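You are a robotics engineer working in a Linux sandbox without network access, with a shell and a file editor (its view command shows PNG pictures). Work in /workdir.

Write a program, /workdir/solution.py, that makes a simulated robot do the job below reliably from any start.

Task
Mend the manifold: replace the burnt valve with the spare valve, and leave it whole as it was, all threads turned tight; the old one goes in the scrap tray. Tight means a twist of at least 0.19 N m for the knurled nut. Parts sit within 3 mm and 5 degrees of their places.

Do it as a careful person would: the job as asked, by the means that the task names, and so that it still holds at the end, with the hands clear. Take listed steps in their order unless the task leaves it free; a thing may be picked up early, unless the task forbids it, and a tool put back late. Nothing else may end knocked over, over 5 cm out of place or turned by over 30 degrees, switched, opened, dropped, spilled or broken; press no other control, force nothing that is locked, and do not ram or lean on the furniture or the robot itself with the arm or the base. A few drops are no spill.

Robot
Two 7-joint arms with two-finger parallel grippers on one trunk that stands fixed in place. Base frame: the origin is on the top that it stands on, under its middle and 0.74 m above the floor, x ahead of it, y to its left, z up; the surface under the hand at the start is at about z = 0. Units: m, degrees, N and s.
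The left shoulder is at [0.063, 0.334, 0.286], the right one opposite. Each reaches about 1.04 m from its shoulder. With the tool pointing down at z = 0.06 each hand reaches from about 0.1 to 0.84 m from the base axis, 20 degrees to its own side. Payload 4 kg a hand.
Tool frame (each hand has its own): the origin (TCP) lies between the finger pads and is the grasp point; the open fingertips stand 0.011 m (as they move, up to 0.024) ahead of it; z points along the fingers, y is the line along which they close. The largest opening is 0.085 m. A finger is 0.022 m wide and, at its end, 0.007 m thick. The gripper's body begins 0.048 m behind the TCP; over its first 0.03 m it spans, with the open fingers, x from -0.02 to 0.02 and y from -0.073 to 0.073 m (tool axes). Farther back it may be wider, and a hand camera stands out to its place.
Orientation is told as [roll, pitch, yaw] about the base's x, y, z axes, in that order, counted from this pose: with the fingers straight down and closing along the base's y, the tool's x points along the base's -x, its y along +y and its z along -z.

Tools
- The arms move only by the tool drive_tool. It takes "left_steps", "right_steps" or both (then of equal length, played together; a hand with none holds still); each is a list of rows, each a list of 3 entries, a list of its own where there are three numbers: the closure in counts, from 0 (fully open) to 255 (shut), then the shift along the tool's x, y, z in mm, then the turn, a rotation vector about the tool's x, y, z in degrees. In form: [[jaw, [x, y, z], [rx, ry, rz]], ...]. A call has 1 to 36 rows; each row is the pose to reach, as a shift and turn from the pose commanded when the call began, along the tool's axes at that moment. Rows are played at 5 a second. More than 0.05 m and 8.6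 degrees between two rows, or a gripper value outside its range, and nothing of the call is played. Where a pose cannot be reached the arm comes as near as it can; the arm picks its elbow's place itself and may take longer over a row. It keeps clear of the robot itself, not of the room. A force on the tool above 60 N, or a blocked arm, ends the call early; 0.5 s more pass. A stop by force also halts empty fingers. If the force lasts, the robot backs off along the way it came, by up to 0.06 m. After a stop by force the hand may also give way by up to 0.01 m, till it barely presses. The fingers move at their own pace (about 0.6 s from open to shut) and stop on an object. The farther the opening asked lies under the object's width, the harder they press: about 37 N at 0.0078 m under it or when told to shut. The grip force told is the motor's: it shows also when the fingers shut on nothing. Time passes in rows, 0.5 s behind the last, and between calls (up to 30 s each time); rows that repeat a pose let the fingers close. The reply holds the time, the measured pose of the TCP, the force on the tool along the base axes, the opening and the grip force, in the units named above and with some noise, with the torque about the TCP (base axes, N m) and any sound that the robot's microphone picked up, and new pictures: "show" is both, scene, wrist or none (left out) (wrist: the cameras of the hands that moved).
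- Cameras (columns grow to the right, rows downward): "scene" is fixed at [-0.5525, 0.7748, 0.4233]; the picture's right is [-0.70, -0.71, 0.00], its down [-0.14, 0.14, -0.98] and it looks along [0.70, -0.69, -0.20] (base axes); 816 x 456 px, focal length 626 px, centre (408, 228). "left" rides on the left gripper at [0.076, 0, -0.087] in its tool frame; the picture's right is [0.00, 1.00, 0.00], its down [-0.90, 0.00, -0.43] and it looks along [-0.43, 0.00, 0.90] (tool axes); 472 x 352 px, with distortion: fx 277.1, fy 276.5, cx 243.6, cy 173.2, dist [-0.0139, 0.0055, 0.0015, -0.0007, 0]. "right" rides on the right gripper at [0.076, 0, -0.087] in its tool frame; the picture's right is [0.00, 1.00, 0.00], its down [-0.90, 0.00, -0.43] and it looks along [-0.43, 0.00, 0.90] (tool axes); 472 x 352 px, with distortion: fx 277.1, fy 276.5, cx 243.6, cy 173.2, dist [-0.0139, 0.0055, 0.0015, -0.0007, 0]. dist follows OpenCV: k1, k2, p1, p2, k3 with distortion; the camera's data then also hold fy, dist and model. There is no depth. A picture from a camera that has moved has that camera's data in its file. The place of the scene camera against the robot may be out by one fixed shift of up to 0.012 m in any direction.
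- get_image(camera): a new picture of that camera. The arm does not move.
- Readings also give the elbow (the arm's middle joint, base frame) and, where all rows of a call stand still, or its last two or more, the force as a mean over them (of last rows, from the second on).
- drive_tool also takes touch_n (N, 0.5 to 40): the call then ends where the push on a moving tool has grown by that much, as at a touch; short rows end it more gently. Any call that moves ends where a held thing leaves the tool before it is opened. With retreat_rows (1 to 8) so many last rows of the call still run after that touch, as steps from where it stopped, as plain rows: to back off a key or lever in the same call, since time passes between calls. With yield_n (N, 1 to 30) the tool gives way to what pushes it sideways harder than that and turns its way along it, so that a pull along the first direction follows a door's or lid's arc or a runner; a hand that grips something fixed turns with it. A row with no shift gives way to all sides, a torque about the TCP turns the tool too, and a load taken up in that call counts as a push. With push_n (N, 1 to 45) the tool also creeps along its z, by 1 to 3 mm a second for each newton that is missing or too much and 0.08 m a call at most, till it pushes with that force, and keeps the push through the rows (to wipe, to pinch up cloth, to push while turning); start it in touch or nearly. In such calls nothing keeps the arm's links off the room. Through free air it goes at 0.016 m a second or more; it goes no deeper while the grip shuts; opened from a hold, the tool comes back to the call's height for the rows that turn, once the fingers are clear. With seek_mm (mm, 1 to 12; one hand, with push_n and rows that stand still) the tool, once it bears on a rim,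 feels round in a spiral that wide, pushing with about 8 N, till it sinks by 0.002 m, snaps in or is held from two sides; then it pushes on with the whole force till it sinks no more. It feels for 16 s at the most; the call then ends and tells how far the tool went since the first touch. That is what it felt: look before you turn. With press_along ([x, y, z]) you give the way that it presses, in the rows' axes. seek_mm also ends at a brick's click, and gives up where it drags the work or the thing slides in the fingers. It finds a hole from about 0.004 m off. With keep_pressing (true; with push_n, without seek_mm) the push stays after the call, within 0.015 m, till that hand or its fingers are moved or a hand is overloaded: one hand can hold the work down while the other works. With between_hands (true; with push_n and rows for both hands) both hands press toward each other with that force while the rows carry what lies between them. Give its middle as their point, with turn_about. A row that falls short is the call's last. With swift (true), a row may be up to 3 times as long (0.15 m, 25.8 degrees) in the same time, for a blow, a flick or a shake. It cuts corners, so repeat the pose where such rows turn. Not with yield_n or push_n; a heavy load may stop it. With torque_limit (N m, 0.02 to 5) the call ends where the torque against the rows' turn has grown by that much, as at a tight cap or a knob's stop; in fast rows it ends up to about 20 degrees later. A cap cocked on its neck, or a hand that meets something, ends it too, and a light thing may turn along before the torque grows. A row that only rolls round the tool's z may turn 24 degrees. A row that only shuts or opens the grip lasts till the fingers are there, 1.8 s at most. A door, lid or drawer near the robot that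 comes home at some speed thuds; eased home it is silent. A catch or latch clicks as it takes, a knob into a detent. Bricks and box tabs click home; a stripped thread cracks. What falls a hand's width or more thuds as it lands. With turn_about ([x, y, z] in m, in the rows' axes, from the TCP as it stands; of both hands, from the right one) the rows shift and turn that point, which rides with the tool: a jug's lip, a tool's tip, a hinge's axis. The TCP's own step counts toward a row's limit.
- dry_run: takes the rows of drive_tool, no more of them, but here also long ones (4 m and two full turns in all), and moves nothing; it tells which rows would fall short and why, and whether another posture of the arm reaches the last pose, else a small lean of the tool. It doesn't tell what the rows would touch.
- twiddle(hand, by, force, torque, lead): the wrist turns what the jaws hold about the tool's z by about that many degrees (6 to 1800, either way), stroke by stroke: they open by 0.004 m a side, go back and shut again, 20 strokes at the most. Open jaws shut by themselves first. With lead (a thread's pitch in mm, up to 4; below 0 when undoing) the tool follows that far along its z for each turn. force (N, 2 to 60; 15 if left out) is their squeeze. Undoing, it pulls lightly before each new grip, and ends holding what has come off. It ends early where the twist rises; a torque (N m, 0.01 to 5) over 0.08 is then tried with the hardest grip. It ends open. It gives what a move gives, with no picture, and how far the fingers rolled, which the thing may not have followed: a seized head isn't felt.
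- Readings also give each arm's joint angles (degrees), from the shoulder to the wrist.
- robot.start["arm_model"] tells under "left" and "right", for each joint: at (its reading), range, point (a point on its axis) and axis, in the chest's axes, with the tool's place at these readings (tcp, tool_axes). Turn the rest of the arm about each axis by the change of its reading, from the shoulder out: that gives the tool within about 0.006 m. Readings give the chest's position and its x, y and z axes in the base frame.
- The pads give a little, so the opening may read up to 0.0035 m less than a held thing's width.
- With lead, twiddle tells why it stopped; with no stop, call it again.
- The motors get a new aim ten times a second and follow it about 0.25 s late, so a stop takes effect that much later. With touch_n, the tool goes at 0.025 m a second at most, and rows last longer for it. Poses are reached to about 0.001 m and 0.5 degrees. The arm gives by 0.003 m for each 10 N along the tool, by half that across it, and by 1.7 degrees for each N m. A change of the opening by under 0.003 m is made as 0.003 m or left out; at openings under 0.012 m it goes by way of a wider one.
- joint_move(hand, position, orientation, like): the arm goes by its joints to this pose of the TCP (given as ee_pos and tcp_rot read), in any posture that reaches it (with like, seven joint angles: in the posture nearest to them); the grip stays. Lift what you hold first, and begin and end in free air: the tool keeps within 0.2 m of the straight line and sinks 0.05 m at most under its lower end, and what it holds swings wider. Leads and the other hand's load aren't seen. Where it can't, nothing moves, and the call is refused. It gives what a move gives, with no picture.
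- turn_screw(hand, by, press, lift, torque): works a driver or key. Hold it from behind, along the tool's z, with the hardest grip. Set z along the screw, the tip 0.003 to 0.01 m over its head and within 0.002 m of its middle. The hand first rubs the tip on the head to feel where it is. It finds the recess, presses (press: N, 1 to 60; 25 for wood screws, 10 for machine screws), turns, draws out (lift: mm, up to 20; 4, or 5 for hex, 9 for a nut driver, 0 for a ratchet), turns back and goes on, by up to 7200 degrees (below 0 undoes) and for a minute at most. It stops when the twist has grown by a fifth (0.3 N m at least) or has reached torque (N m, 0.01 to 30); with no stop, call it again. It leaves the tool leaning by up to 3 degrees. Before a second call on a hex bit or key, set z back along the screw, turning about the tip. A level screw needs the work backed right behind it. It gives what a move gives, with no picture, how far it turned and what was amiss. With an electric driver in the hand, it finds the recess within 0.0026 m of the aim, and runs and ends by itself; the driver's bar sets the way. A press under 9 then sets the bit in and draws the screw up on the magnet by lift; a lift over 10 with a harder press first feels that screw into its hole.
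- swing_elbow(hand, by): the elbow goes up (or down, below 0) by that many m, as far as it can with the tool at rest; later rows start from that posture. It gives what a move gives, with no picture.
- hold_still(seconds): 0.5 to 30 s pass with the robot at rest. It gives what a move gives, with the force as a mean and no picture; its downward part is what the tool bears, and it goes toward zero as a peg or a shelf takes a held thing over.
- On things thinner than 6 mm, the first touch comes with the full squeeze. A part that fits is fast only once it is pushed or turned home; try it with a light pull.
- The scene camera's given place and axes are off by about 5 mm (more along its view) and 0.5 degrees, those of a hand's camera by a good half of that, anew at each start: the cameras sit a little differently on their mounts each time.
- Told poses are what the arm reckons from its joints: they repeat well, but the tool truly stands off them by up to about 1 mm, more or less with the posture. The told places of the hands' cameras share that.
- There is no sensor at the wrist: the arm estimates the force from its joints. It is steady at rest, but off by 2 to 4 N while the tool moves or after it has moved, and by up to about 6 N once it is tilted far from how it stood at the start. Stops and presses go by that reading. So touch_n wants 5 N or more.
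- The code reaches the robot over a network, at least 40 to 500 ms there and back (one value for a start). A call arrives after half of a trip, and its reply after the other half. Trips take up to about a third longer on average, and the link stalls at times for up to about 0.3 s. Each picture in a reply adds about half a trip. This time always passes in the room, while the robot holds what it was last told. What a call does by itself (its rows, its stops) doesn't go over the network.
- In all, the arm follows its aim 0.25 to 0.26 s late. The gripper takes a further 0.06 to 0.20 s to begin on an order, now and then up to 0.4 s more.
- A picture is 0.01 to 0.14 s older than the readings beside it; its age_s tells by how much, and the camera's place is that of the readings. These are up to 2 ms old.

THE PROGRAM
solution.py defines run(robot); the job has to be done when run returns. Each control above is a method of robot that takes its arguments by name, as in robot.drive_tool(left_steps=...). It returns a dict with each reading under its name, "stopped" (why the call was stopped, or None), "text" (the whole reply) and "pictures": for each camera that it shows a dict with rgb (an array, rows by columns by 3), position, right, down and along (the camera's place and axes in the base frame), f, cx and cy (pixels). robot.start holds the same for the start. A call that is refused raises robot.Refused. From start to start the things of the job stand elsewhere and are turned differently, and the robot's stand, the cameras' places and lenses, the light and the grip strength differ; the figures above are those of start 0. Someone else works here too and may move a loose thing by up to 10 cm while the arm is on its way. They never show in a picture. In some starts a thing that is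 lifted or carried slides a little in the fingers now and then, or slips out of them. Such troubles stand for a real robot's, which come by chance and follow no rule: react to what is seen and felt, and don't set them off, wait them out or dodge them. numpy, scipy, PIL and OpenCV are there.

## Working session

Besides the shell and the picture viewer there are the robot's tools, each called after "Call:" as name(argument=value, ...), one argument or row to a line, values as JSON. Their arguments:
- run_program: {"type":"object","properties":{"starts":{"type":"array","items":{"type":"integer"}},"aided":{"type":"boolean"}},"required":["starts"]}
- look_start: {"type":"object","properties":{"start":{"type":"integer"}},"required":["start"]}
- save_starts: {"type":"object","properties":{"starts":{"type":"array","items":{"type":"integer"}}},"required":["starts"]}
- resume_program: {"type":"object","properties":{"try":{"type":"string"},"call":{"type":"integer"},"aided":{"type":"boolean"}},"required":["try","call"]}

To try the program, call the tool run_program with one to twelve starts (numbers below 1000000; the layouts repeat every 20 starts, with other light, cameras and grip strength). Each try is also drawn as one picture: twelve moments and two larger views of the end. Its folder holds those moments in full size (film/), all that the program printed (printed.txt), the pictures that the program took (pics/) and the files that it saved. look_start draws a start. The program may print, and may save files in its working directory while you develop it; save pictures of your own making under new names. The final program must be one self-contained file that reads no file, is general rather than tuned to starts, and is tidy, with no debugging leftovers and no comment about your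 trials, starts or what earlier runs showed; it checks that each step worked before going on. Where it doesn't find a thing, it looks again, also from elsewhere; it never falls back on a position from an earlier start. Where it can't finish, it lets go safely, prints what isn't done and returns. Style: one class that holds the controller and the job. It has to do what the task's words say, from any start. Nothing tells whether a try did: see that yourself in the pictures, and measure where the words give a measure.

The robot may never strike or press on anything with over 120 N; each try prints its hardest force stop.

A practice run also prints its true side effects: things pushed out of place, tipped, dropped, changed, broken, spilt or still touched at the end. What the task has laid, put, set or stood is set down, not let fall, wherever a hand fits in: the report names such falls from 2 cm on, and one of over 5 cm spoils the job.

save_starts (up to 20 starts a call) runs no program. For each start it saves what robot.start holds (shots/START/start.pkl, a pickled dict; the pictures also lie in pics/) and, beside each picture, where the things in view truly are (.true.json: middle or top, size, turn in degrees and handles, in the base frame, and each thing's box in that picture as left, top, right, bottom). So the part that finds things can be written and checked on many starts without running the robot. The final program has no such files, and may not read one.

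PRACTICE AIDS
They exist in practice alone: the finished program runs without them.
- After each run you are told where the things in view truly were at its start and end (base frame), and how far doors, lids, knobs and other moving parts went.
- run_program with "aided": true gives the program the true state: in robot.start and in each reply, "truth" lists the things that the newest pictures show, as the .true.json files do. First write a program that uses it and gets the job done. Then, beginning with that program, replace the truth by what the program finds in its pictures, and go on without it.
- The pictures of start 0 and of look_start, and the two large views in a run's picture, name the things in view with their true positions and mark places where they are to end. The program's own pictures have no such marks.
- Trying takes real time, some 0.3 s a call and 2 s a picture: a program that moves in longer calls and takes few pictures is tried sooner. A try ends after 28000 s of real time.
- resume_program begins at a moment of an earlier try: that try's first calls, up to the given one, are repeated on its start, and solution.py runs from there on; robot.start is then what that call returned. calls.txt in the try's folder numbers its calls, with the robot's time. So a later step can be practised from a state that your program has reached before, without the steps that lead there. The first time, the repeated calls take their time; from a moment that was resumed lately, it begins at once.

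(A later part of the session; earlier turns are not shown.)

View /workdir/v/ov0.png

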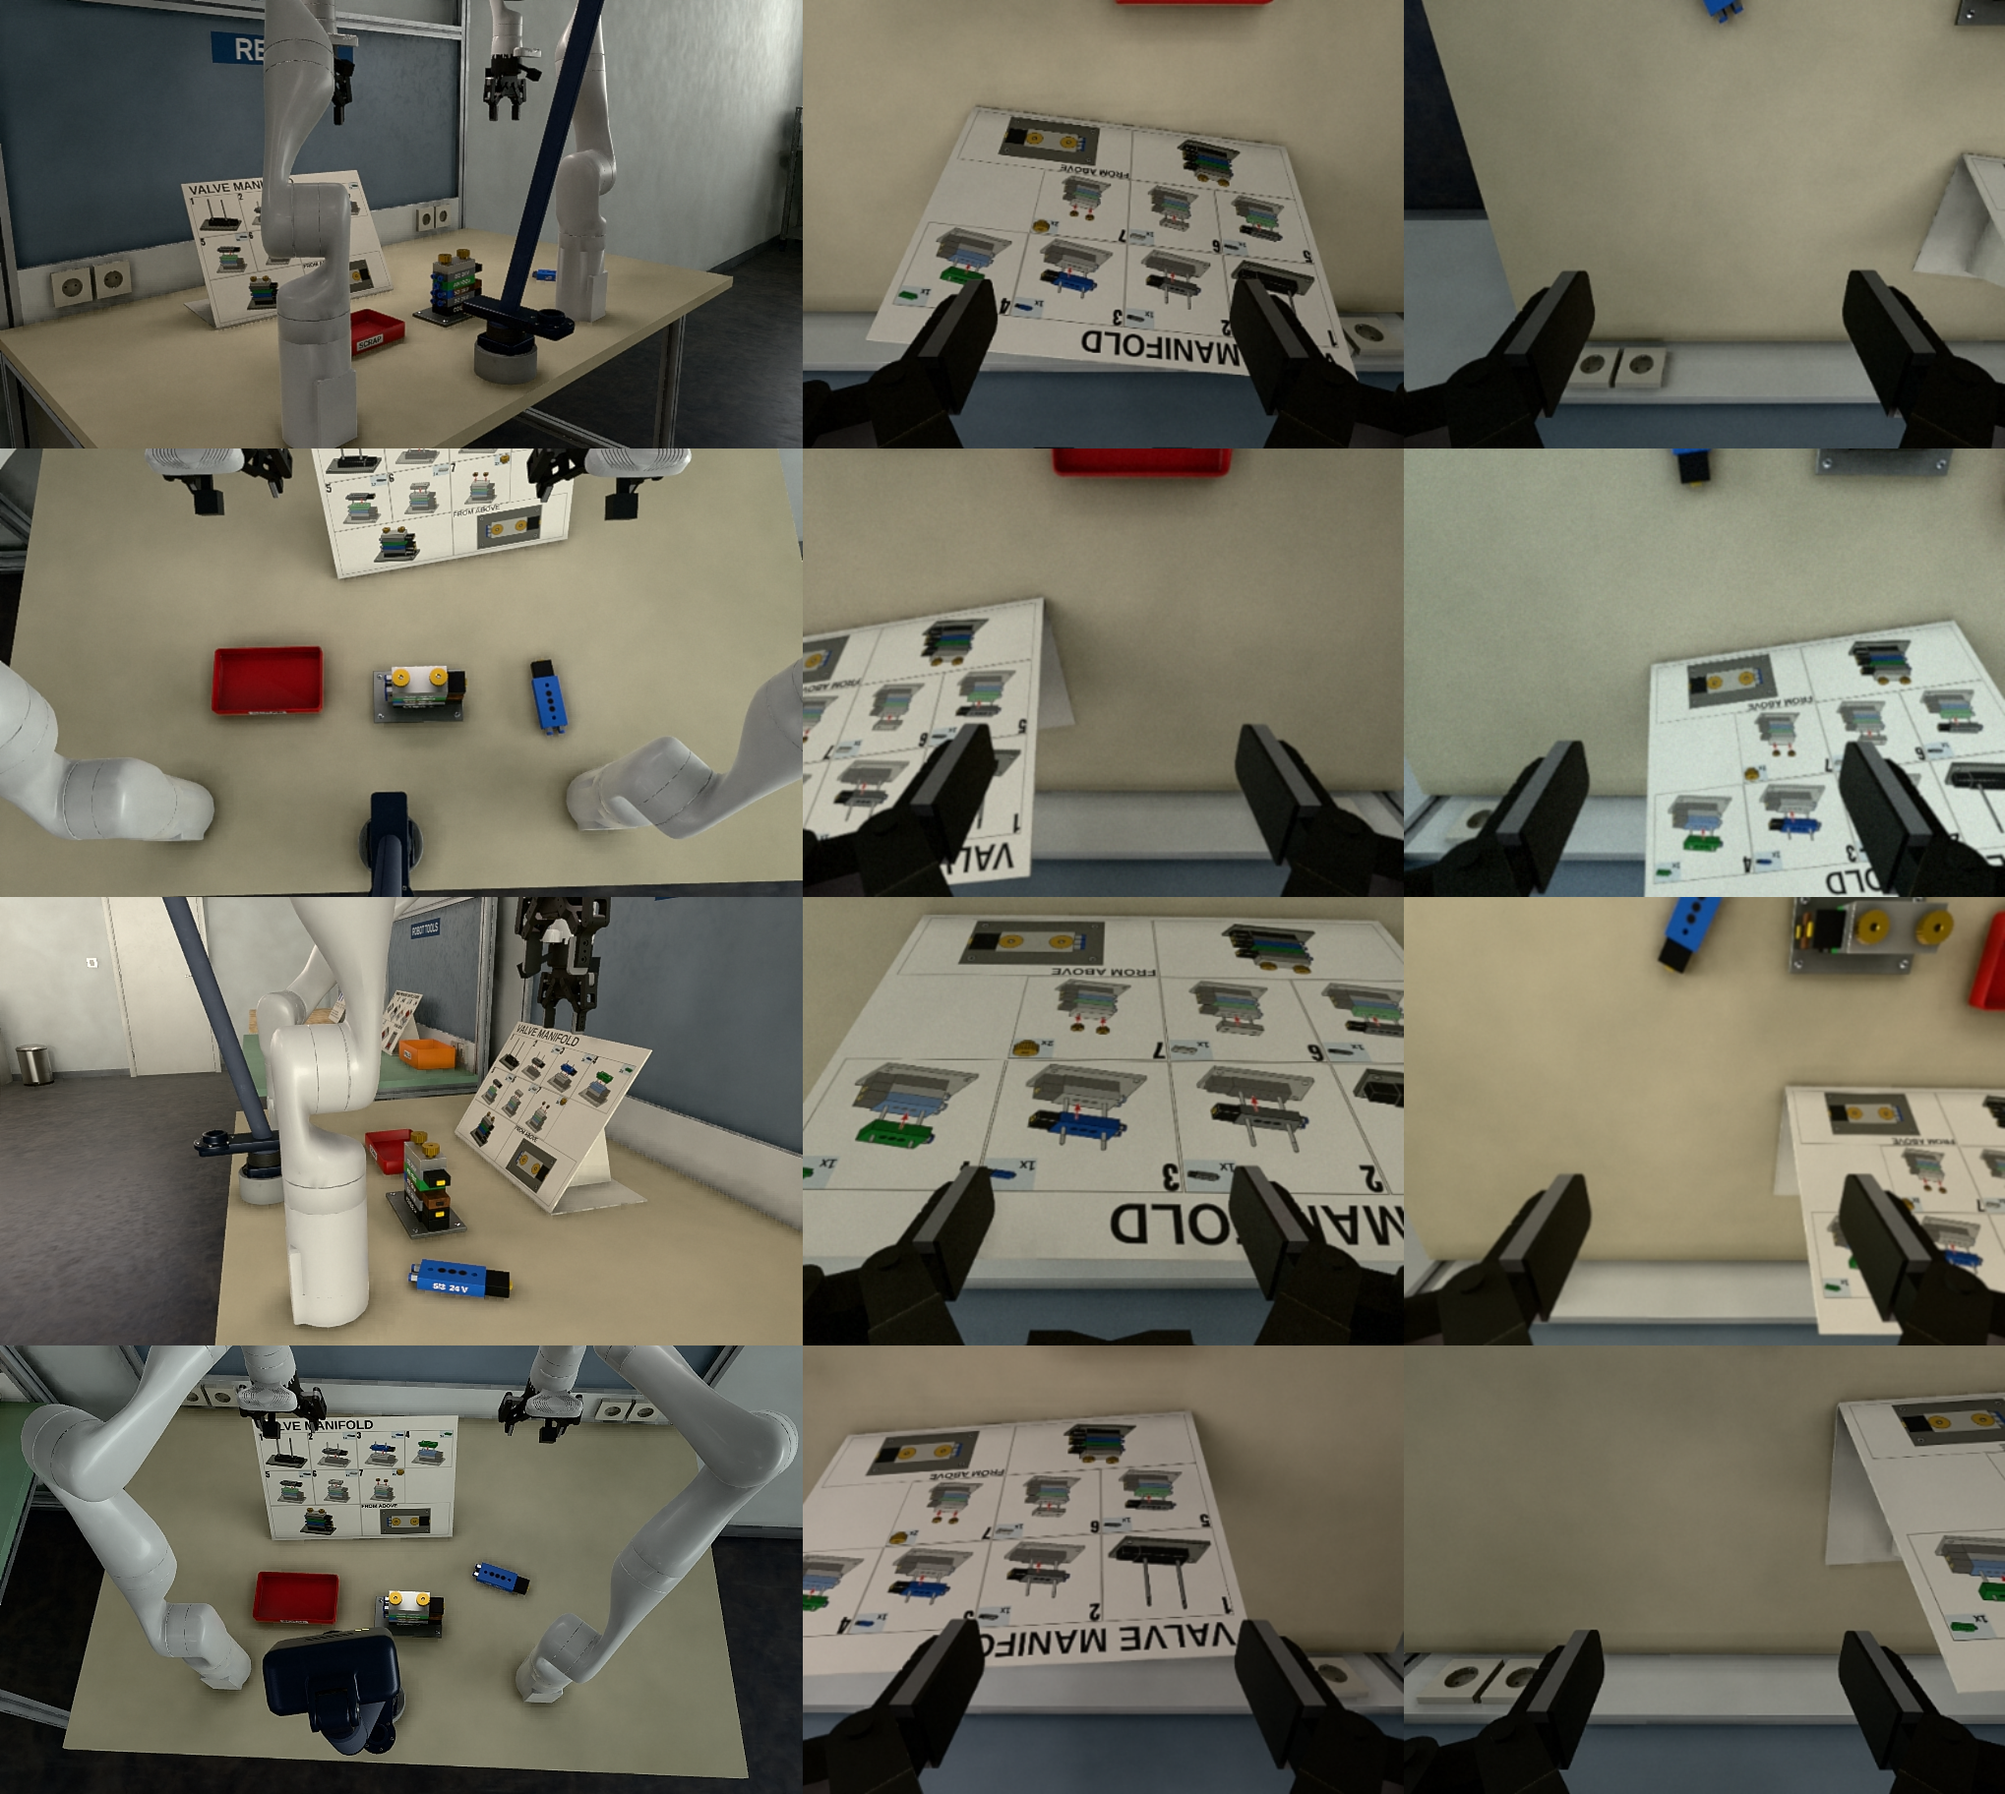

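```bash
cd /workdir; cat > crop.py <<'E'
import pickle,numpy as np,cv2,json
tiles=[]
for s in range(20):
    d=pickle.load(open(f'shots/{s}/start.pkl','rb'))['pictures']
    th=json.load(open(f'shots/{s}/pics/000_scene.true.json'))['things']
    bs=[t['box'] for t in th if t['name'] in('grey valve','knurled nut','end cover') and 'box' in t]
    if not bs: continue
    b=np.array(bs);c=((b[:,0].min()+b[:,2].max())//2,(b[:,1].min()+b[:,3].max())//2+8)
    im=cv2.getRectSubPix(d['scene']['rgb'],(130,130),(float(c[0]),float(c[1])))
    im=cv2.resize(im,(390,390),interpolation=cv2.INTER_CUBIC)
    cv2.putText(im,str(s),(5,25),0,0.8,(255,255,0),2)
    tiles.append(im)
while len(tiles)%5: tiles.append(tiles[0]*0)
cv2.imwrite('v/man.png',np.vstack([np.hstack(tiles[i:i+5]) for i in range(0,len(tiles),5)])[...,::-1])
E
python3 crop.py
```

```text
(no output)
```

View /workdir/v/man.png

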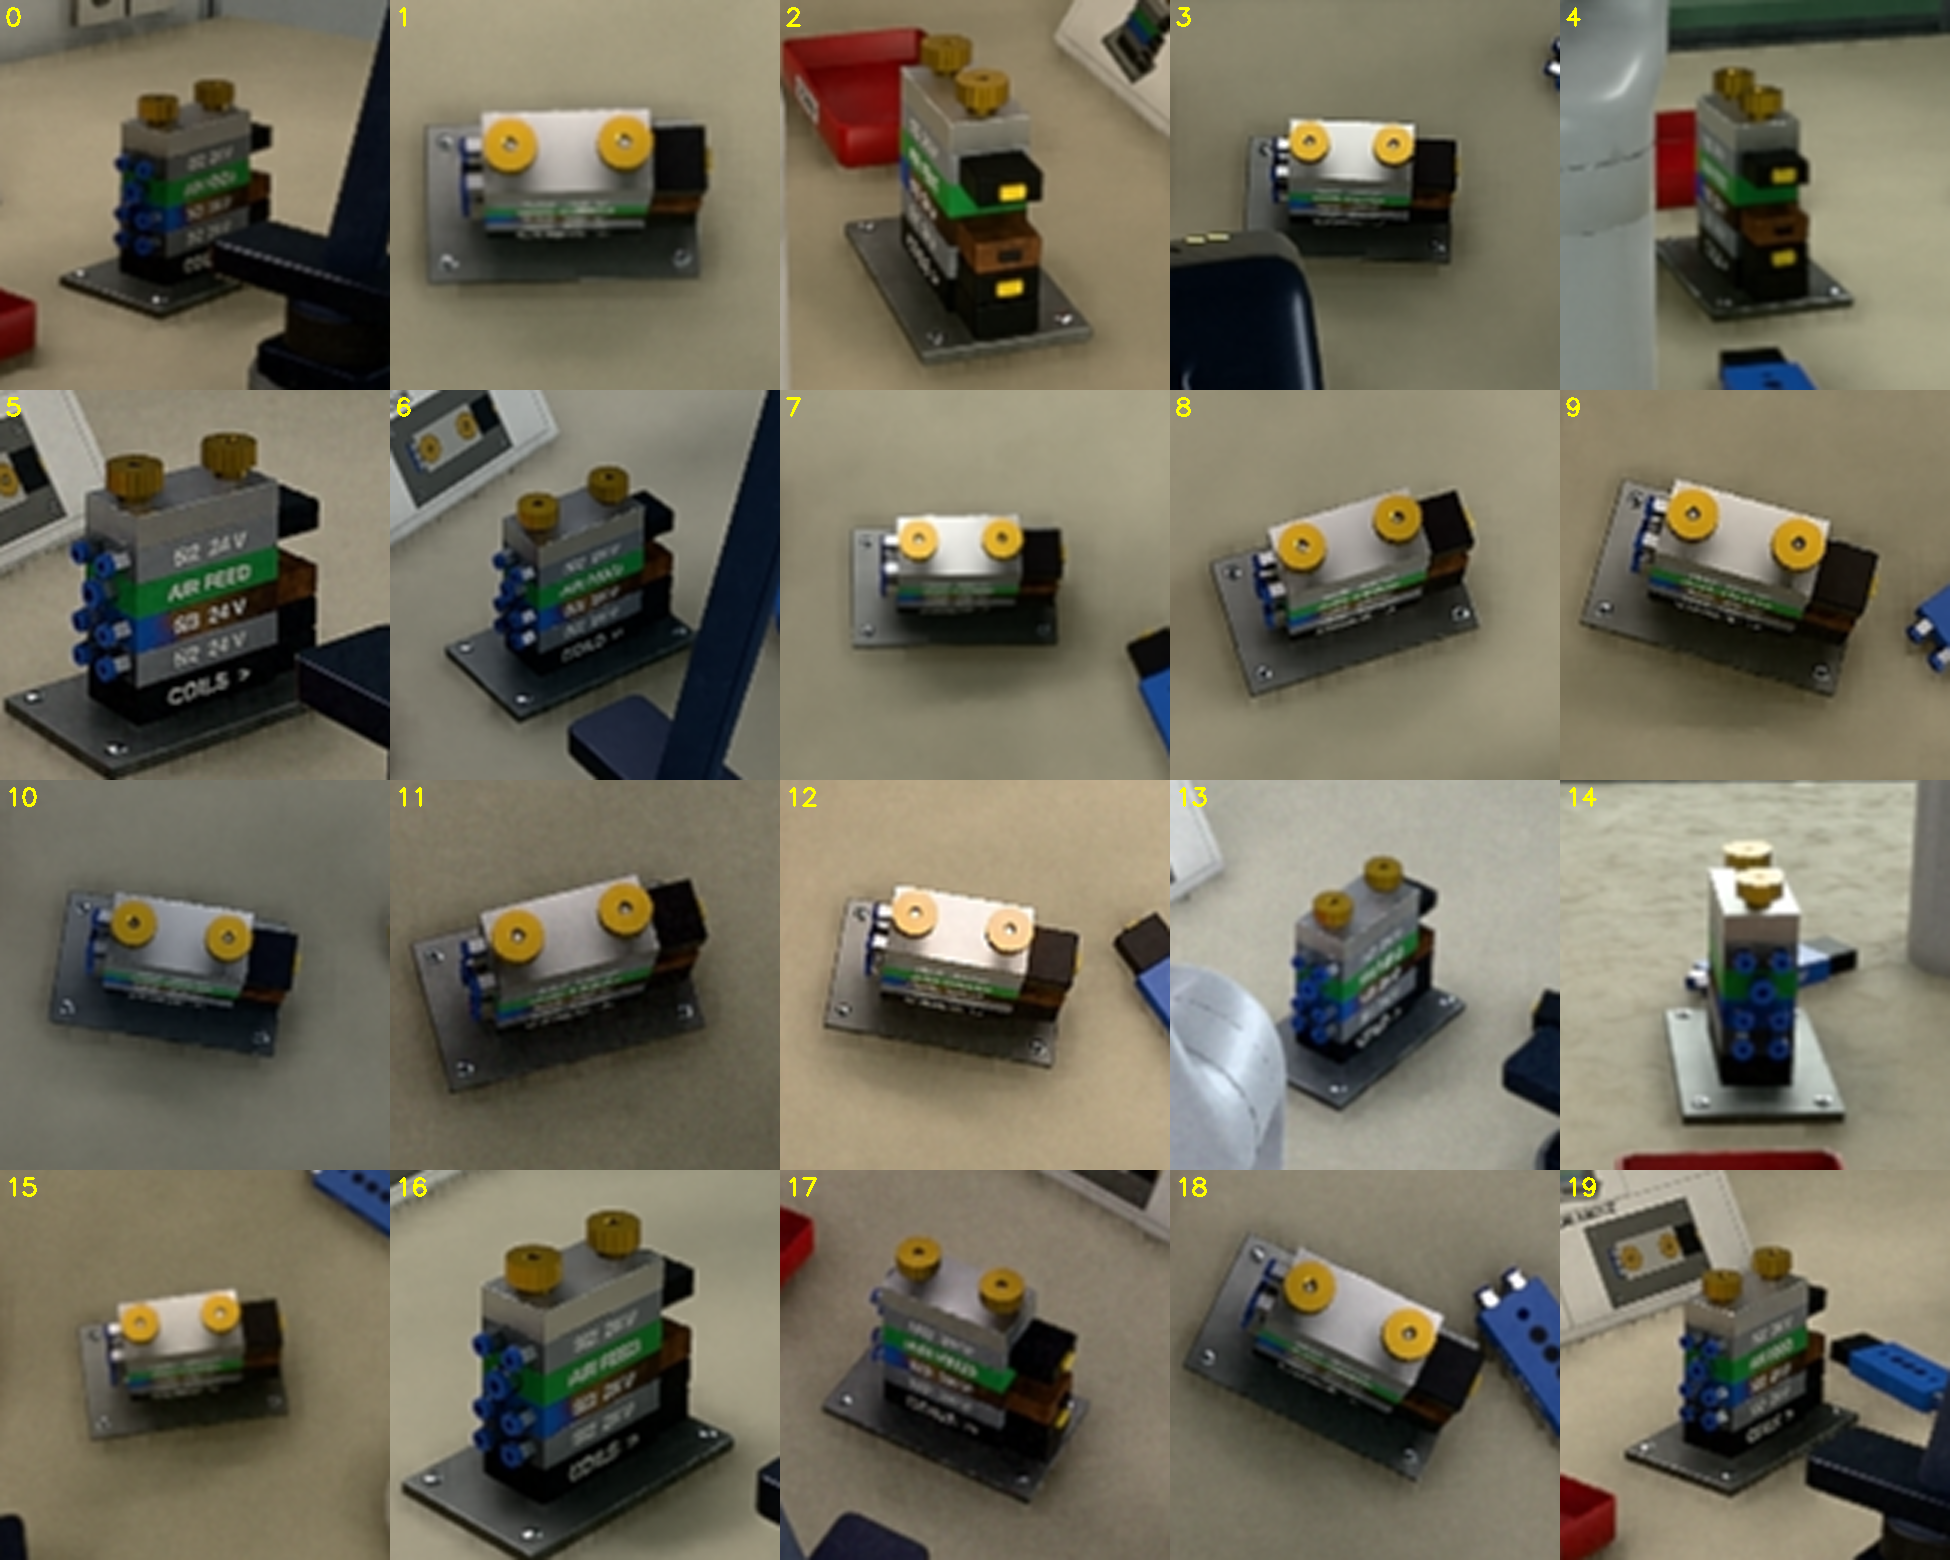

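```bash
cd /workdir; cat > base.py <<'E'
import numpy as np, cv2, pickle, time
from scipy.spatial.transform import Rotation as Rot
R0=np.diag([-1.,1.,-1.])
def rpy(r,p,y): return Rot.from_euler('xyz',[r,p,y],degrees=True).as_matrix()@R0
class B:
    def __init__(s,robot):
        s.r=robot; s.last=robot.start; s.jaw={'left':0,'right':0}; s.n=0; s.log=[]
    def pose(s,h): return np.array(s.last[h+'_ee_pos']),rpy(*s.last[h+'_tcp_rot'])
    def call(s,name,**k):
        t=time.time()
        r=getattr(s.r,name)(**k)
        if 'time_s' in r and 'left_ee_pos' in r: s.last=r
        return r
    def rep(s,h,tag=''):
        r=s.last
        print(tag,'t',r['time_s'],r[h+'_ee_pos'],r[h+'_tcp_rot'],'F',r[h+'_contact_force'],'T',r[h+'_torque'],'o',r[h+'_opening'],r[h+'_grip_force'],'q',r[h+'_joint angles'],'stop',r['stopped'])
    def rows(s,h,p,R,jaw,step=0.04,rot=8):
        p0,Ra=s.pose(h)
        d=Ra.T@(np.array(p)-p0); w=Rot.from_matrix(Ra.T@R).as_rotvec(degrees=True)
        n=int(max(1,np.ceil(np.linalg.norm(d)/step),np.ceil(np.linalg.norm(w)/rot)))
        return [[int(jaw),(d*1000*i/n).tolist(),(w*i/n).tolist()] for i in range(1,n+1)]
    def go(s,h,p,R=None,jaw=None,step=0.04,hold=0,**k):
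        if jaw is not None: s.jaw[h]=jaw
        if R is None: R=s.pose(h)[1]
        rows=s.rows(h,p,R,s.jaw[h],step)
        rows+= [rows[-1]]*hold
        r=s.call('drive_tool',**{h+'_steps':rows},**k)
        s.rep(h,'go')
        return r
    def grip(s,h,jaw):
        s.jaw[h]=jaw
        r=s.call('drive_tool',**{h+'_steps':[[jaw,[0,0,0],[0,0,0]]]*2})
        s.rep(h,'grip'); return r
    def shot(s,h,tag):
        r=s.call('get_image',camera=h)
        s.log.append((tag,h,{k:v for k,v in r.items()},dict(s.last)))
        pickle.dump(s.log,open('log.pkl','wb'))
        return r
E
cat > e1.py <<'E'
def run(robot):
    b=B(robot); h='left'
    print([m for m in dir(robot) if not m.startswith('_')])
    M=np.array([0.24,-0.15,0])
    b.go(h,[0.35,0.0,0.39],rpy(0,0,0))
    b.go(h,[0.28,-0.1,0.33],rpy(0,0,90))
    r=b.shot(h,'high'); print(r['text']); print(r.keys())
    for z in (0.25,0.2,0.16):
        b.go(h,M+[0,0,z],rpy(0,0,90)); b.shot(h,'z')
    b.go(h,M+[0,0.04,0.16],rpy(0,0,90)); b.shot(h,'z')
    b.go(h,M+[0,0,0.18],rpy(0,0,180)); b.shot(h,'z')
    b.go(h,M+[0,0,0.18],rpy(0,0,270)); b.shot(h,'z')
    b.go(h,M+[0,0,0.18],rpy(0,0,180))
    b.go(h,M+[0,0,0.18],rpy(0,0,90))
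    b.go(h,M+[0,0,0.18],rpy(0,0,0)); b.shot(h,'z')
    b.go(h,M+[0,0,0.18],rpy(0,0,90))
    for j in (50,100,128,160,200,255):
        b.grip(h,j)
        if j in(128,255): b.shot(h,'j')
    b.grip(h,0)
    r=b.call('dry_run',left_steps=b.rows(h,[0.22,0.2,0.03],rpy(0,0,90),0)); print(r)
    r=b.call('dry_run',left_steps=b.rows(h,[0.163,-0.295,0.03],rpy(0,0,110),0)); print(r)
    r=b.call('dry_run',right_steps=b.rows('right',[0.242,-0.471,0.025],rpy(0,0,86),0)); print(r)
    h='right'
    b.go(h,[0.24,-0.52,0.25],rpy(0,0,28));b.shot(h,'sp')
    b.go(h,[0.219,-0.52,0.08],rpy(0,0,28));b.shot(h,'sp')
E
cat base.py e1.py > solution.py
```

```text
(no output)
```

Call:
run_program(
  starts=[0],
  aided=true,
)

```text
start 0: the program ran to its end; ended at 41 s after 36 calls; force stops 0; side effects: none; picture: runs/002_start0/film.png
truly, at the start (base frame, m): grey valve middle [0.24, -0.161, 0.037], turned -90.0 degrees; spare valve middle [0.219, -0.52, 0.009], turned -152.0 degrees; feed plate middle [0.24, -0.144, 0.07], turned -90.0 degrees; grey valve middle [0.24, -0.161, 0.087], turned -90.0 degrees; end cover middle [0.24, -0.15, 0.104], turned -90.0 degrees; knurled nut middle [0.24, -0.122, 0.12], turned -90.0 degrees; knurled nut middle [0.24, -0.178, 0.12], turned -90.0 degrees; burnt valve middle [0.24, -0.161, 0.053], turned -90.0 degrees; valve leaflet middle [0.561, 0.025, 0.133], turned -97.0 degrees; scrap tray middle [0.27, 0.1, 0.015], turned -90.0 degrees
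truly, at the end (base frame, m): grey valve middle [0.24, -0.161, 0.037], turned -90.0 degrees; spare valve middle [0.219, -0.52, 0.009], turned -152.0 degrees; feed plate middle [0.24, -0.144, 0.07], turned -90.0 degrees; grey valve middle [0.24, -0.161, 0.087], turned -90.0 degrees; end cover middle [0.24, -0.15, 0.104], turned -90.0 degrees; knurled nut middle [0.24, -0.122, 0.12], turned -90.0 degrees; knurled nut middle [0.24, -0.178, 0.12], turned -90.0 degrees; burnt valve middle [0.24, -0.161, 0.053], turned -90.0 degrees; scrap tray middle [0.27, 0.1, 0.015], turned -90.0 degrees; valve leaflet middle [0.561, 0.025, 0.133], turned -97.0 degrees
0.017], 'yaw': -90.0, 'tilt': 0, 'foot_top_z': [0.112, 0.129]}, {'name': 'knurled nut', 'centre': [0.24, -0.178, 0.12], 'size': [0.027, 0.027, 0.017], 'yaw': -90.0, 'tilt': 0, 'foot_top_z': [0.112, 0.129]}, {'name': 'burnt valve', 'centre': [0.24, -0.161, 0.053], 'size': [0.129, 0.042, 0.017], 'yaw': -90.0, 'tilt': 0, 'foot_top_z': [0.045, 0.062]}, {'name': 'scrap tray', 'centre': [0.27, 0.1, 0.015], 'size': [0.18, 0.11, 0.03], 'yaw': -90.0, 'tilt': 0, 'foot_top_z': [0.0, 0.03]}, {'name': 'valve leaflet', 'centre': [0.561, 0.025, 0.133], 'size': [0.42, 0.193, 0.265], 'yaw': -97.0, 'tilt': 0, 'foot_top_z': [0.0, 0.265]}], 'pictures': {}}
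{'stopped': None, 'text': 'every row is in reach', 'every row is in reach': '', 'truth': [{'name': 'grey valve', 'centre': [0.24, -0.161, 0.037], 'size': [0.129, 0.042, 0.017], 'yaw': -90.0, 'tilt': 0, 'foot_top_z': [0.028, 0.045]}, {'name': 'spare valve', 'centre': [0.219, -0.52, 0.009], 'size': [0.129, 0.042, 0.017], 'yaw': -152.0, 'tilt': 0, 'foot_top_z': [0.0, 0.017]}, {'name': 'feed plate', 'centre': [0.24, -0.144, 0.07], 'size': [0.096, 0.042, 0.017], 'yaw': -90.0, 'tilt': 0, 'foot_top_z': [0.062, 0.079]}, {'name': 'grey valve', 'centre': [0.24, -0.161, 0.087], 'size': [0.129, 0.042, 0.017], 'yaw': -90.0, 'tilt': 0, 'foot_top_z': [0.079, 0.096]}, {'name': 'end cover', 'centre': [0.24, -0.15, 0.104], 'size': [0.084, 0.042, 0.016], 'yaw': -90.0, 'tilt': 0, 'foot_top_z': [0.096, 0.112]}, {'name': 'knurled nut', 'centre': [0.24, -0.122, 0.12], 'size': [0.027, 0.027, 0.017], 'yaw': -90.0, 'tilt': 0, 'foot_top_z': [0.112, 0.129]}, {'name': 'knurled nut', 'centre': [0.24, -0.178, 0.12], 'size': [0.027, 0.027, 0.017], 'yaw': -90.0, 'tilt': 0, 'foot_top_z': [0.112, 0.129]}, {'name': 'burnt valve', 'centre': [0.24, -0.161, 0.053], 'size': [0.129, 0.042, 0.017], 'yaw': -90.0, 'tilt': 0, 'foot_top_z': [0.045, 0.062]}, {'name': 'scrap tray', 'centre': [0.27, 0.1, 0.015], 'size': [0.18, 0.11, 0.03], 'yaw': -90.0, 'tilt': 0, 'foot_top_z': [0.0, 0.03]}, {'name': 'valve leaflet', 'centre': [0.561, 0.025, 0.133], 'size': [0.42, 0.193, 0.265], 'yaw': -97.0, 'tilt': 0, 'foot_top_z': [0.0, 0.265]}], 'pictures': {}}
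go t 39.4 [0.2398, -0.5194, 0.25] [0.1, -0.2, 28.0] F [0.7, -0.1, 1.5] T [-0.12, 0.23, -0.12] o 0.0853 0.1 q [-5.2, -4.2, 39.7, 121.1, 2.8, 62.2, -108.5] stop None
go t 41.2 [0.2193, -0.521, 0.0798] [0.1, 0.1, 28.1] F [0.6, 0.7, 1.2] T [-0.23, 0.18, -0.07] o 0.0853 0.0 q [-24.3, 20.8, 32.9, 141.0, -28.2, 24.0, -70.3] stop None
```

```bash
cd /workdir; ls runs/002_start0 runs/002_start0/pics; cut -c1-260 runs/002_start0/printed.txt; head -5 runs/002_start0/calls.txt | cut -c1-300
```

```text
runs/002_start0:
calls.txt
film
film.png
log.pkl
pics
printed.txt
solution.py

runs/002_start0/pics:
000_left.json
000_left.png
000_right.json
000_right.png
000_scene.json
000_scene.png
003_left.json
003_left.png
006_left.json
006_left.png
008_left.json
008_left.png
010_left.json
010_left.png
012_left.json
012_left.png
015_left.json
015_left.png
017_left.json
017_left.png
023_left.json
023_left.png
029_left.json
029_left.png
034_left.json
034_left.png
040_right.json
040_right.png
043_right.json
043_right.png
['Refused', 'start']
go t 1.2 [0.3492, 0.0003, 0.3905] [-0.1, -0.3, -0.1] F [0.7, -0.9, 0.6] T [0.15, 0.19, -0.09] o 0.0853 0.0 q [44.0, 17.3, -6.9, 70.6, 2.2, 92.0, 129.6] stop None
go t 4.2 [0.2808, -0.1003, 0.33] [0.1, -0.1, 90.0] F [1.0, -0.5, 1.0] T [-0.14, 0.27, -0.08] o 0.0853 0.2 q [66.7, 24.0, 6.5, 71.7, -2.7, 84.6, 29.5] stop None
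taken
dict_keys(['stopped', 'text', 'taken', 'truth', 'pictures'])
go t 5.5 [0.2399, -0.1504, 0.249] [0.1, -0.3, 90.1] F [0.0, -0.7, 1.8] T [0.07, -0.09, -0.16] o 0.0853 0.1 q [73.2, 30.4, 6.6, 76.3, -3.5, 73.7, 23.3] stop None
go t 6.7 [0.2395, -0.15, 0.2008] [0.2, 0.5, 90.0] F [0.5, -1.9, 2.9] T [0.35, -0.01, -0.02] o 0.0853 0.4 q [72.6, 32.2, 5.7, 82.6, -3.7, 65.0, 23.7] stop None
go t 7.8 [0.2402, -0.1492, 0.1597] [-0.1, -0.1, 90.1] F [-0.9, 0.0, 1.8] T [-0.2, -0.06, -0.22] o 0.0853 0.1 q [72.6, 35.0, 5.3, 85.8, -3.4, 59.3, 23.4] stop None
go t 8.8 [0.2398, -0.1109, 0.1599] [-0.1, 0.1, 90.0] F [-0.2, -2.6, 1.0] T [0.28, -0.09, -0.26] o 0.0853 0.0 q [71.0, 30.8, 4.9, 93.7, -2.9, 55.5, 24.9] stop None
go t 11.9 [0.2398, -0.1498, 0.1801] [0.0, 0.1, 179.9] F [0.2, -1.1, -0.6] T [0.11, -0.05, -0.21] o 0.0853 0.0 q [86.9, 35.5, 29.2, 84.7, -18.2, 64.5, -54.3] stop None
go t 15.0 [0.2401, -0.1499, 0.18] [-0.1, 0.1, -90.1] F [0.5, -1.0, 1.1] T [-0.12, -0.05, -0.22] o 0.0853 0.1 q [98.2, 40.8, 51.0, 85.0, -32.7, 70.0, -132.5] stop None
go t 18.1 [0.2403, -0.15, 0.1804] [-0.1, 0.0, -179.9] F [0.1, -0.1, -0.2] T [-0.21, 0.12, -0.3] o 0.0853 0.1 q [86.8, 35.6, 29.2, 84.5, -18.2, 64.7, -54.4] stop None
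go t 21.2 [0.2401, -0.1496, 0.1799] [0.1, 0.1, 90.0] F [0.7, 0.5, -0.2] T [-0.25, 0.27, -0.1] o 0.0853 0.0 q [72.6, 33.7, 5.6, 84.2, -3.6, 62.2, 23.8] stop None
go t 24.1 [0.2402, -0.1501, 0.1793] [-0.1, 0.0, 0.1] F [-0.4, -0.6, 0.7] T [-0.08, -0.16, -0.32] o 0.0853 0.0 q [58.8, 35.3, -17.6, 83.4, 11.3, 62.9, 101.5] stop None
go t 27.3 [0.2401, -0.1503, 0.1801] [0.1, -0.2, 89.8] F [0.6, -1.1, 0.5] T [0.04, 0.04, -0.2] o 0.0853 0.1 q [73.1, 33.9, 6.3, 83.7, -4.0, 62.9, 24.2] stop None
grip t 28.6 [0.24, -0.1503, 0.1801] [0.1, -0.2, 89.8] F [0.6, -1.0, 0.5] T [0.03, 0.04, -0.19] o 0.0684 0.1 q [73.1, 33.9, 6.3, 83.7, -4.0, 62.9, 24.2] stop None
grip t 30.2 [0.24, -0.1502, 0.1801] [0.1, -0.2, 89.8] F [0.5, -1.1, 0.6] T [0.04, 0.03, -0.2] o 0.0524 0.0 q [73.1, 33.9, 6.3, 83.7, -4.0, 62.9, 24.2] stop None
grip t 31.4 [0.24, -0.1503, 0.1801] [0.1, -0.2, 89.8] F [0.5, -1.1, 0.5] T [0.05, 0.03, -0.19] o 0.0423 0.0 q [73.1, 33.9, 6.3, 83.7, -4.0, 62.9, 24.2] stop None
grip t 32.9 [0.24, -0.1503, 0.1801] [0.1, -0.2, 89.8] F [0.5, -1.2, 0.5] T [0.05, 0.03, -0.2] o 0.0312 0.0 q [73.1, 33.9, 6.3, 83.7, -4.0, 62.9, 24.2] stop None
grip t 34.0 [0.24, -0.1503, 0.1801] [0.1, -0.2, 89.8] F [0.5, -1.2, 0.5] T [0.05, 0.03, -0.2] o 0.0184 0.0 q [73.1, 33.9, 6.3, 83.7, -4.0, 62.9, 24.2] stop None
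grip t 35.4 [0.24, -0.1503, 0.1801] [0.1, -0.2, 89.8] F [0.6, -1.1, 0.5] T [0.04, 0.03, -0.19] o 0.0 27.1 q [73.1, 33.9, 6.3, 83.7, -4.0, 62.9, 24.2] stop None
grip t 37.2 [0.24, -0.1503, 0.18] [0.1, -0.2, 89.8] F [0.6, -1.1, 0.5] T [0.04, 0.03, -0.2] o 0.0853 0.1 q [73.1, 33.9, 6.3, 83.7, -4.0, 62.9, 24.2] stop None
{'stopped': None, 'text': 'left hand would fall short: row 10 (row 10: joint 4 at its end (1 is at the shoulder); short by 0.028 m and 0.0 degrees; no clear posture reaches the last pose from here; it does with the tool turned by [0.0, 15.0, 0.0] degrees about
{'stopped': None, 'text': "left hand would fall short: row 5, 6 (row 5: the arm would meet the robot's body; short by 0.003 m and 0.0 degrees; no clear posture reaches the last pose from here; it does with the tool turned by [-10.0, 28.0, 0.0] degrees about th
{'stopped': None, 'text': 'every row is in reach', 'every row is in reach': '', 'truth': [{'name': 'grey valve', 'centre': [0.24, -0.161, 0.037], 'size': [0.129, 0.042, 0.017], 'yaw': -90.0, 'tilt': 0, 'foot_top_z': [0.028, 0.045]}, {'name': 'spare valve', 'ce
go t 39.4 [0.2398, -0.5194, 0.25] [0.1, -0.2, 28.0] F [0.7, -0.1, 1.5] T [-0.12, 0.23, -0.12] o 0.0853 0.1 q [-5.2, -4.2, 39.7, 121.1, 2.8, 62.2, -108.5] stop None
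go t 41.2 [0.2193, -0.521, 0.0798] [0.1, 0.1, 28.1] F [0.6, 0.7, 1.2] T [-0.23, 0.18, -0.07] o 0.0853 0.0 q [-24.3, 20.8, 32.9, 141.0, -28.2, 24.0, -70.3] stop None
1 1.2 s drive_tool
2 4.2 s drive_tool
3 4.3 s get_image
4 5.5 s drive_tool
5 5.6 s get_image
```

```bash
cd /workdir; cat > mont.py <<'E'
import sys,cv2,numpy as np,os
def mont(ims,out,cols=3,scale=1.0,labels=None):
    t=[]
    for i,im in enumerate(ims):
        if scale!=1: im=cv2.resize(im,None,fx=scale,fy=scale,interpolation=cv2.INTER_CUBIC if scale>1 else cv2.INTER_AREA)
        im=np.ascontiguousarray(im).copy()
        if labels: cv2.putText(im,str(labels[i]),(4,16),0,0.5,(0,255,255),1,cv2.LINE_AA)
        t.append(im)
    H=max(x.shape[0] for x in t);W=max(x.shape[1] for x in t)
    t=[np.pad(x,((0,H-x.shape[0]),(0,W-x.shape[1]),(0,0))) for x in t]
    while len(t)%cols: t.append(t[0]*0)
    cv2.imwrite(out,np.vstack([np.hstack(t[i:i+cols]) for i in range(0,len(t),cols)]))
if __name__=='__main__':
    out,cols,scale=sys.argv[1],int(sys.argv[2]),float(sys.argv[3]); fs=sys.argv[4:]
    mont([cv2.imread(f) for f in fs],out,cols,scale,[os.path.basename(f) for f in fs])
E
python3 mont.py v/a.png 4 1 $(ls runs/002_start0/pics/*.png | tail -12); grep -o "'text': .\{0,500\}" runs/002_start0/printed.txt | cut -c1-420
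```

```text
'text': 'left hand would fall short: row 10 (row 10: joint 4 at its end (1 is at the shoulder); short by 0.028 m and 0.0 degrees; no clear posture reaches the last pose from here; it does with the tool turned by [0.0, 15.0, 0.0] degrees about the base axes)', 'left hand would fall short': 'row 10 (row 10: joint 4 at its end (1 is at the shoulder); short by 0.028 m and 0.0 degrees; no clear posture reaches the last po
'text': "left hand would fall short: row 5, 6 (row 5: the arm would meet the robot's body; short by 0.003 m and 0.0 degrees; no clear posture reaches the last pose from here; it does with the tool turned by [-10.0, 28.0, 0.0] degrees about the base axes)", 'left hand would fall short': "row 5, 6 (row 5: the arm would meet the robot's body; short by 0.003 m and 0.0 degrees; no clear posture reaches the last pose from 
'text': 'every row is in reach', 'every row is in reach': '', 'truth': [{'name': 'grey valve', 'centre': [0.24, -0.161, 0.037], 'size': [0.129, 0.042, 0.017], 'yaw': -90.0, 'tilt': 0, 'foot_top_z': [0.028, 0.045]}, {'name': 'spare valve', 'centre': [0.219, -0.52, 0.009], 'size': [0.129, 0.042, 0.017], 'yaw': -152.0, 'tilt': 0, 'foot_top_z': [0.0, 0.017]}, {'name': 'feed plate', 'centre': [0.24, -0.144, 0.07], 'size':
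```

View /workdir/v/a.png

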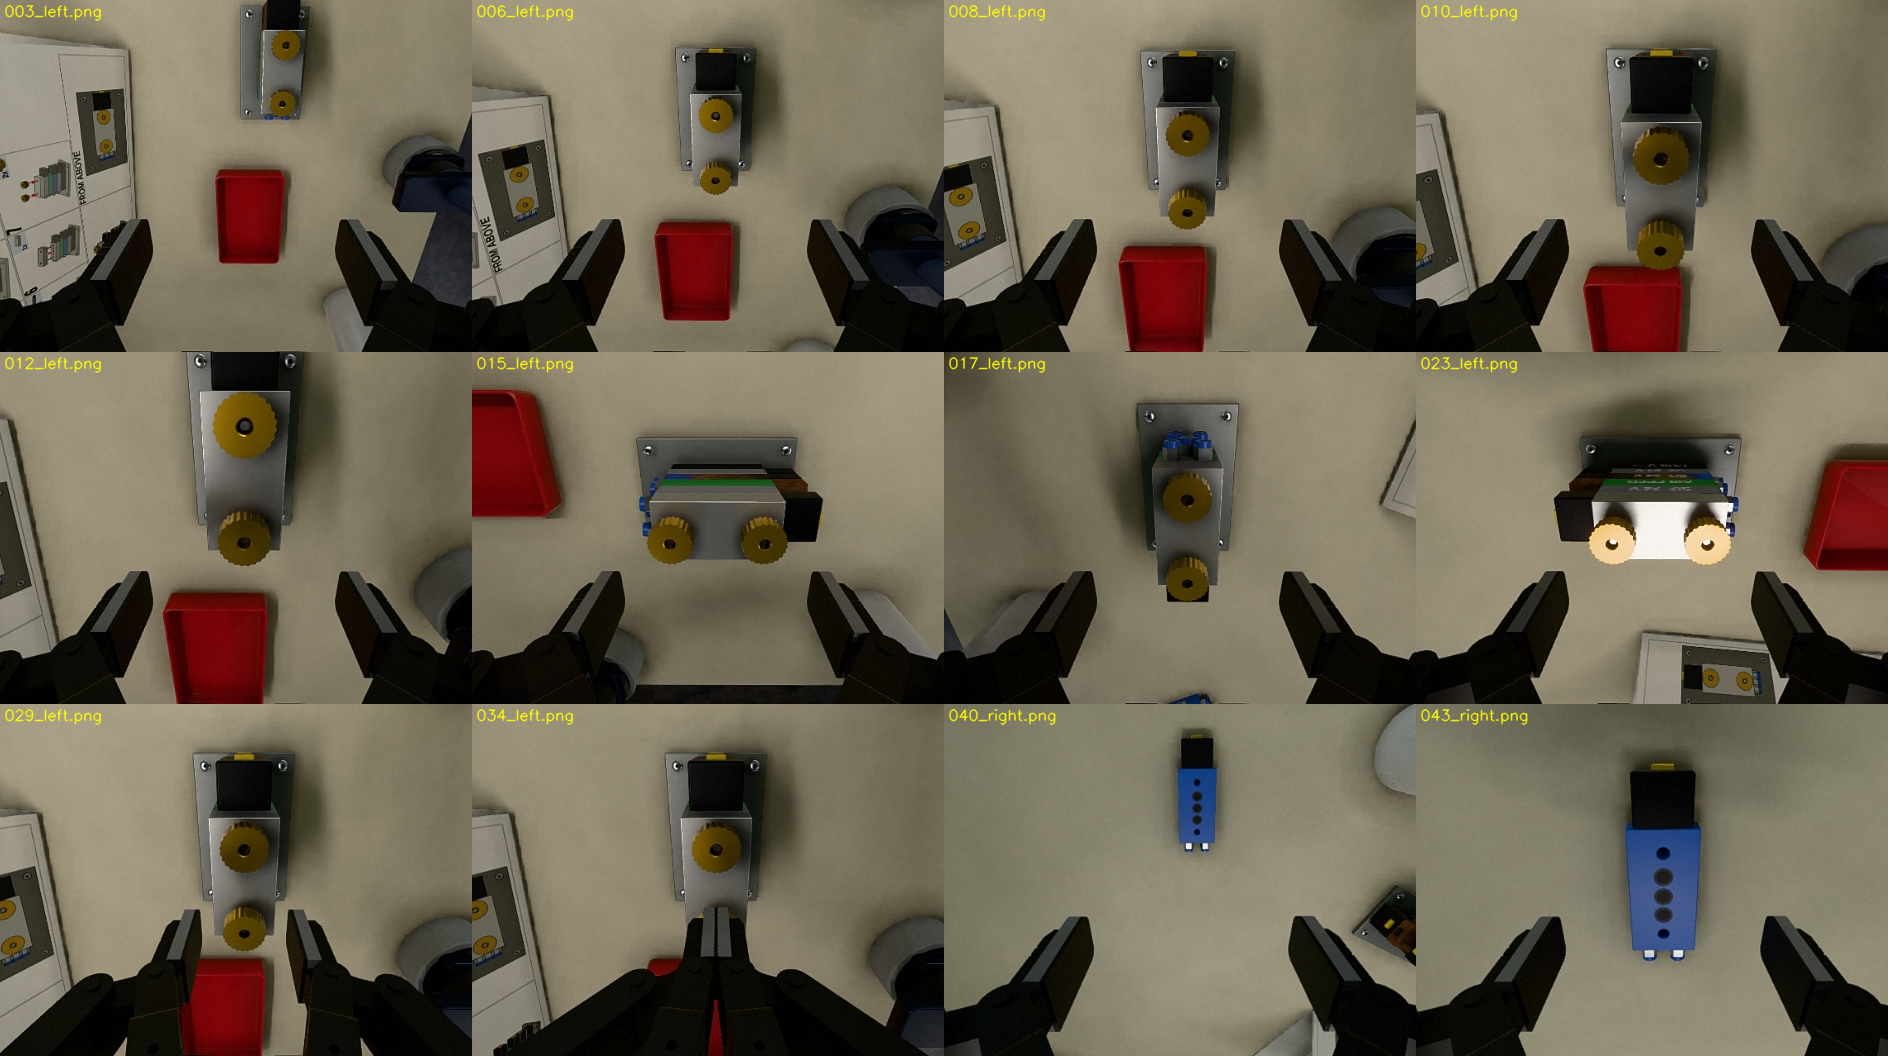

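```bash
cd /workdir; cat > e2.py <<'E'
def short(r): 
    t=r['text']; i=t.find('time_s'); 
    print('   >>',{k:v for k,v in r.items() if not k.startswith(('left_','right_','chest','truth','pictures','text'))})
def run(robot):
    b=B(robot); h='left'
    M=np.array([0.24,-0.15,0]); R=rpy(0,0,90)
    b.go(h,[0.35,0.0,0.39],rpy(0,0,0))
    b.go(h,[0.28,-0.1,0.33],R)
    for k,dy in enumerate((0.028,-0.028)):
        N=M+[0,dy,0]
        b.go(h,N+[0,0,0.18],R,jaw=125,hold=1)
        b.go(h,N+[0,0,0.139],R,step=0.02,hold=1); b.shot(h,'pre')
        b.grip(h,255); b.shot(h,'grip')
        for i in range(6):
            r=b.call('twiddle',hand=h,by=-360 if k==0 else -1800,lead=-1.0,force=30,torque=1.0); b.rep(h,'tw'); short(r)
            r2=b.shot(h,'tw')
            print([t for t in r2['truth'] if 'nut' in t['name']])
            if b.last[h+'_grip_force']>3: break
        b.jaw[h]=255
        p,Rn=b.pose(h)
        b.go(h,p+[0,0,0.03],Rn,step=0.01); b.shot(h,'lift')
        b.go(h,[0.34,-0.2+0.06*k,0.19],R); b.shot(h,'lift')
        b.go(h,[0.34,-0.2+0.06*k,0.04],R,hold=1)
        r=b.go(h,[0.34,-0.2+0.06*k,0.015],R,step=0.004,touch_n=6); short(r)
        b.grip(h,125)
        b.go(h,[0.34,-0.2+0.06*k,0.07],R); b.shot(h,'down')
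        b.go(h,[0.34,-0.2+0.06*k,0.19],R)
    b.go(h,M+[0,0,0.18],R,jaw=60,hold=1);b.shot(h,'nonuts')
E
cat base.py e2.py > solution.py
```

```text
(no output)
```

Call:
run_program(
  starts=[0],
  aided=true,
)

```text
start 0: the program crashed; ended at 563 s after 50 calls; force stops 0; side effects: valve nut is still touched; picture: runs/003_start0/film.png
truly, at the start (base frame, m): grey valve middle [0.24, -0.161, 0.037], turned -90.0 degrees; spare valve middle [0.219, -0.52, 0.009], turned -152.0 degrees; feed plate middle [0.24, -0.144, 0.07], turned -90.0 degrees; grey valve middle [0.24, -0.161, 0.087], turned -90.0 degrees; end cover middle [0.24, -0.15, 0.104], turned -90.0 degrees; knurled nut middle [0.24, -0.122, 0.12], turned -90.0 degrees; knurled nut middle [0.24, -0.178, 0.12], turned -90.0 degrees; burnt valve middle [0.24, -0.161, 0.053], turned -90.0 degrees; valve leaflet middle [0.561, 0.025, 0.133], turned -97.0 degrees; scrap tray middle [0.27, 0.1, 0.015], turned -90.0 degrees
truly, at the end (base frame, m): grey valve middle [0.24, -0.161, 0.037], turned -90.0 degrees; spare valve middle [0.219, -0.52, 0.009], turned -152.0 degrees; feed plate middle [0.24, -0.144, 0.071], turned -90.0 degrees; grey valve middle [0.24, -0.161, 0.088], turned -90.0 degrees; end cover middle [0.24, -0.15, 0.104], turned -90.0 degrees; knurled nut middle [0.24, -0.122, 0.126], turned -92.0 degrees; knurled nut middle [0.261, -0.17, 0.157], turned -96.0 degrees; burnt valve middle [0.24, -0.161, 0.054], turned -90.0 degrees; scrap tray middle [0.27, 0.1, 0.015], turned -90.0 degrees; valve leaflet middle [0.561, 0.025, 0.133], turned -97.0 degrees
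.027, 0.017], 'yaw': -58.0, 'tilt': 0, 'foot_top_z': [0.118, 0.135]}]
tw t 539.1 [0.2398, -0.1804, 0.1455] [0.3, -0.6, -68.1] F [1.4, 0.2, 0.2] T [-0.18, 0.15, -0.1] o 0.0408 0.1 q [88.2, 41.4, 31.1, 81.7, -22.3, 62.5, -165.2] stop None
   >> {'stopped': None, 'time_s': 539.1, 'fingers rolled': -680.0, 'strokes': 7}
[{'name': 'knurled nut', 'centre': [0.24, -0.122, 0.126], 'size': [0.027, 0.027, 0.017], 'yaw': -92.0, 'tilt': 0, 'foot_top_z': [0.118, 0.135]}, {'name': 'knurled nut', 'centre': [0.24, -0.178, 0.126], 'size': [0.027, 0.027, 0.017], 'yaw': 173.0, 'tilt': 0, 'foot_top_z': [0.118, 0.135]}]
tw t 559.1 [0.2393, -0.1779, 0.15] [0.5, -0.6, -58.2] F [0.6, 0.6, -0.9] T [-0.44, 0.02, -0.35] o 0.0264 37.0 q [93.5, 43.0, 41.0, 82.0, -29.0, 65.2, -170.1] stop it has come off its thread and is still held
   >> {'stopped': 'it has come off its thread and is still held', 'time_s': 559.1, 'fingers rolled': -190.0, 'strokes': 2}
[{'name': 'knurled nut', 'centre': [0.24, -0.122, 0.126], 'size': [0.027, 0.027, 0.017], 'yaw': -92.0, 'tilt': 0, 'foot_top_z': [0.118, 0.135]}, {'name': 'knurled nut', 'centre': [0.24, -0.178, 0.132], 'size': [0.027, 0.027, 0.017], 'yaw': -127.0, 'tilt': 0, 'foot_top_z': [0.123, 0.14]}]
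go t 560.4 [0.2389, -0.178, 0.181] [0.5, -0.6, -58.3] F [0.9, -0.2, -2.2] T [-0.15, 0.05, -0.24] o 0.0264 36.7 q [93.8, 40.9, 41.9, 79.5, -27.4, 69.3, -171.4] stop None
go t 562.0 [0.2561, -0.1715, 0.1817] [0.1, -0.7, -32.6] F [0.6, 0.4, 0.3] T [-0.25, -0.09, -0.06] o 0.0264 36.4 q [105.1, 57.8, 81.9, 80.0, -56.8, 87.8, -175.3] stop None
go t 563.2 [0.2601, -0.1703, 0.1753] [0.4, -0.7, -27.0] F [1.2, 0.2, 0.1] T [-0.15, 0.12, -0.27] o 0.0264 36.7 q [105.4, 66.6, 94.5, 80.3, -67.1, 97.3, -175.5] stop None
Traceback (most recent call last):
  File "solution.py", line 62, in run
    r=b.go(h,[0.34,-0.2+0.06*k,0.015],R,step=0.004,touch_n=6); short(r)
  File "solution.py", line 27, in go
    r=s.call('drive_tool',**{h+'_steps':rows},**k)
  File "solution.py", line 11, in call
    r=getattr(s.r,name)(**k)
Refused: the rows must be a list of 1 to 36 entries
```

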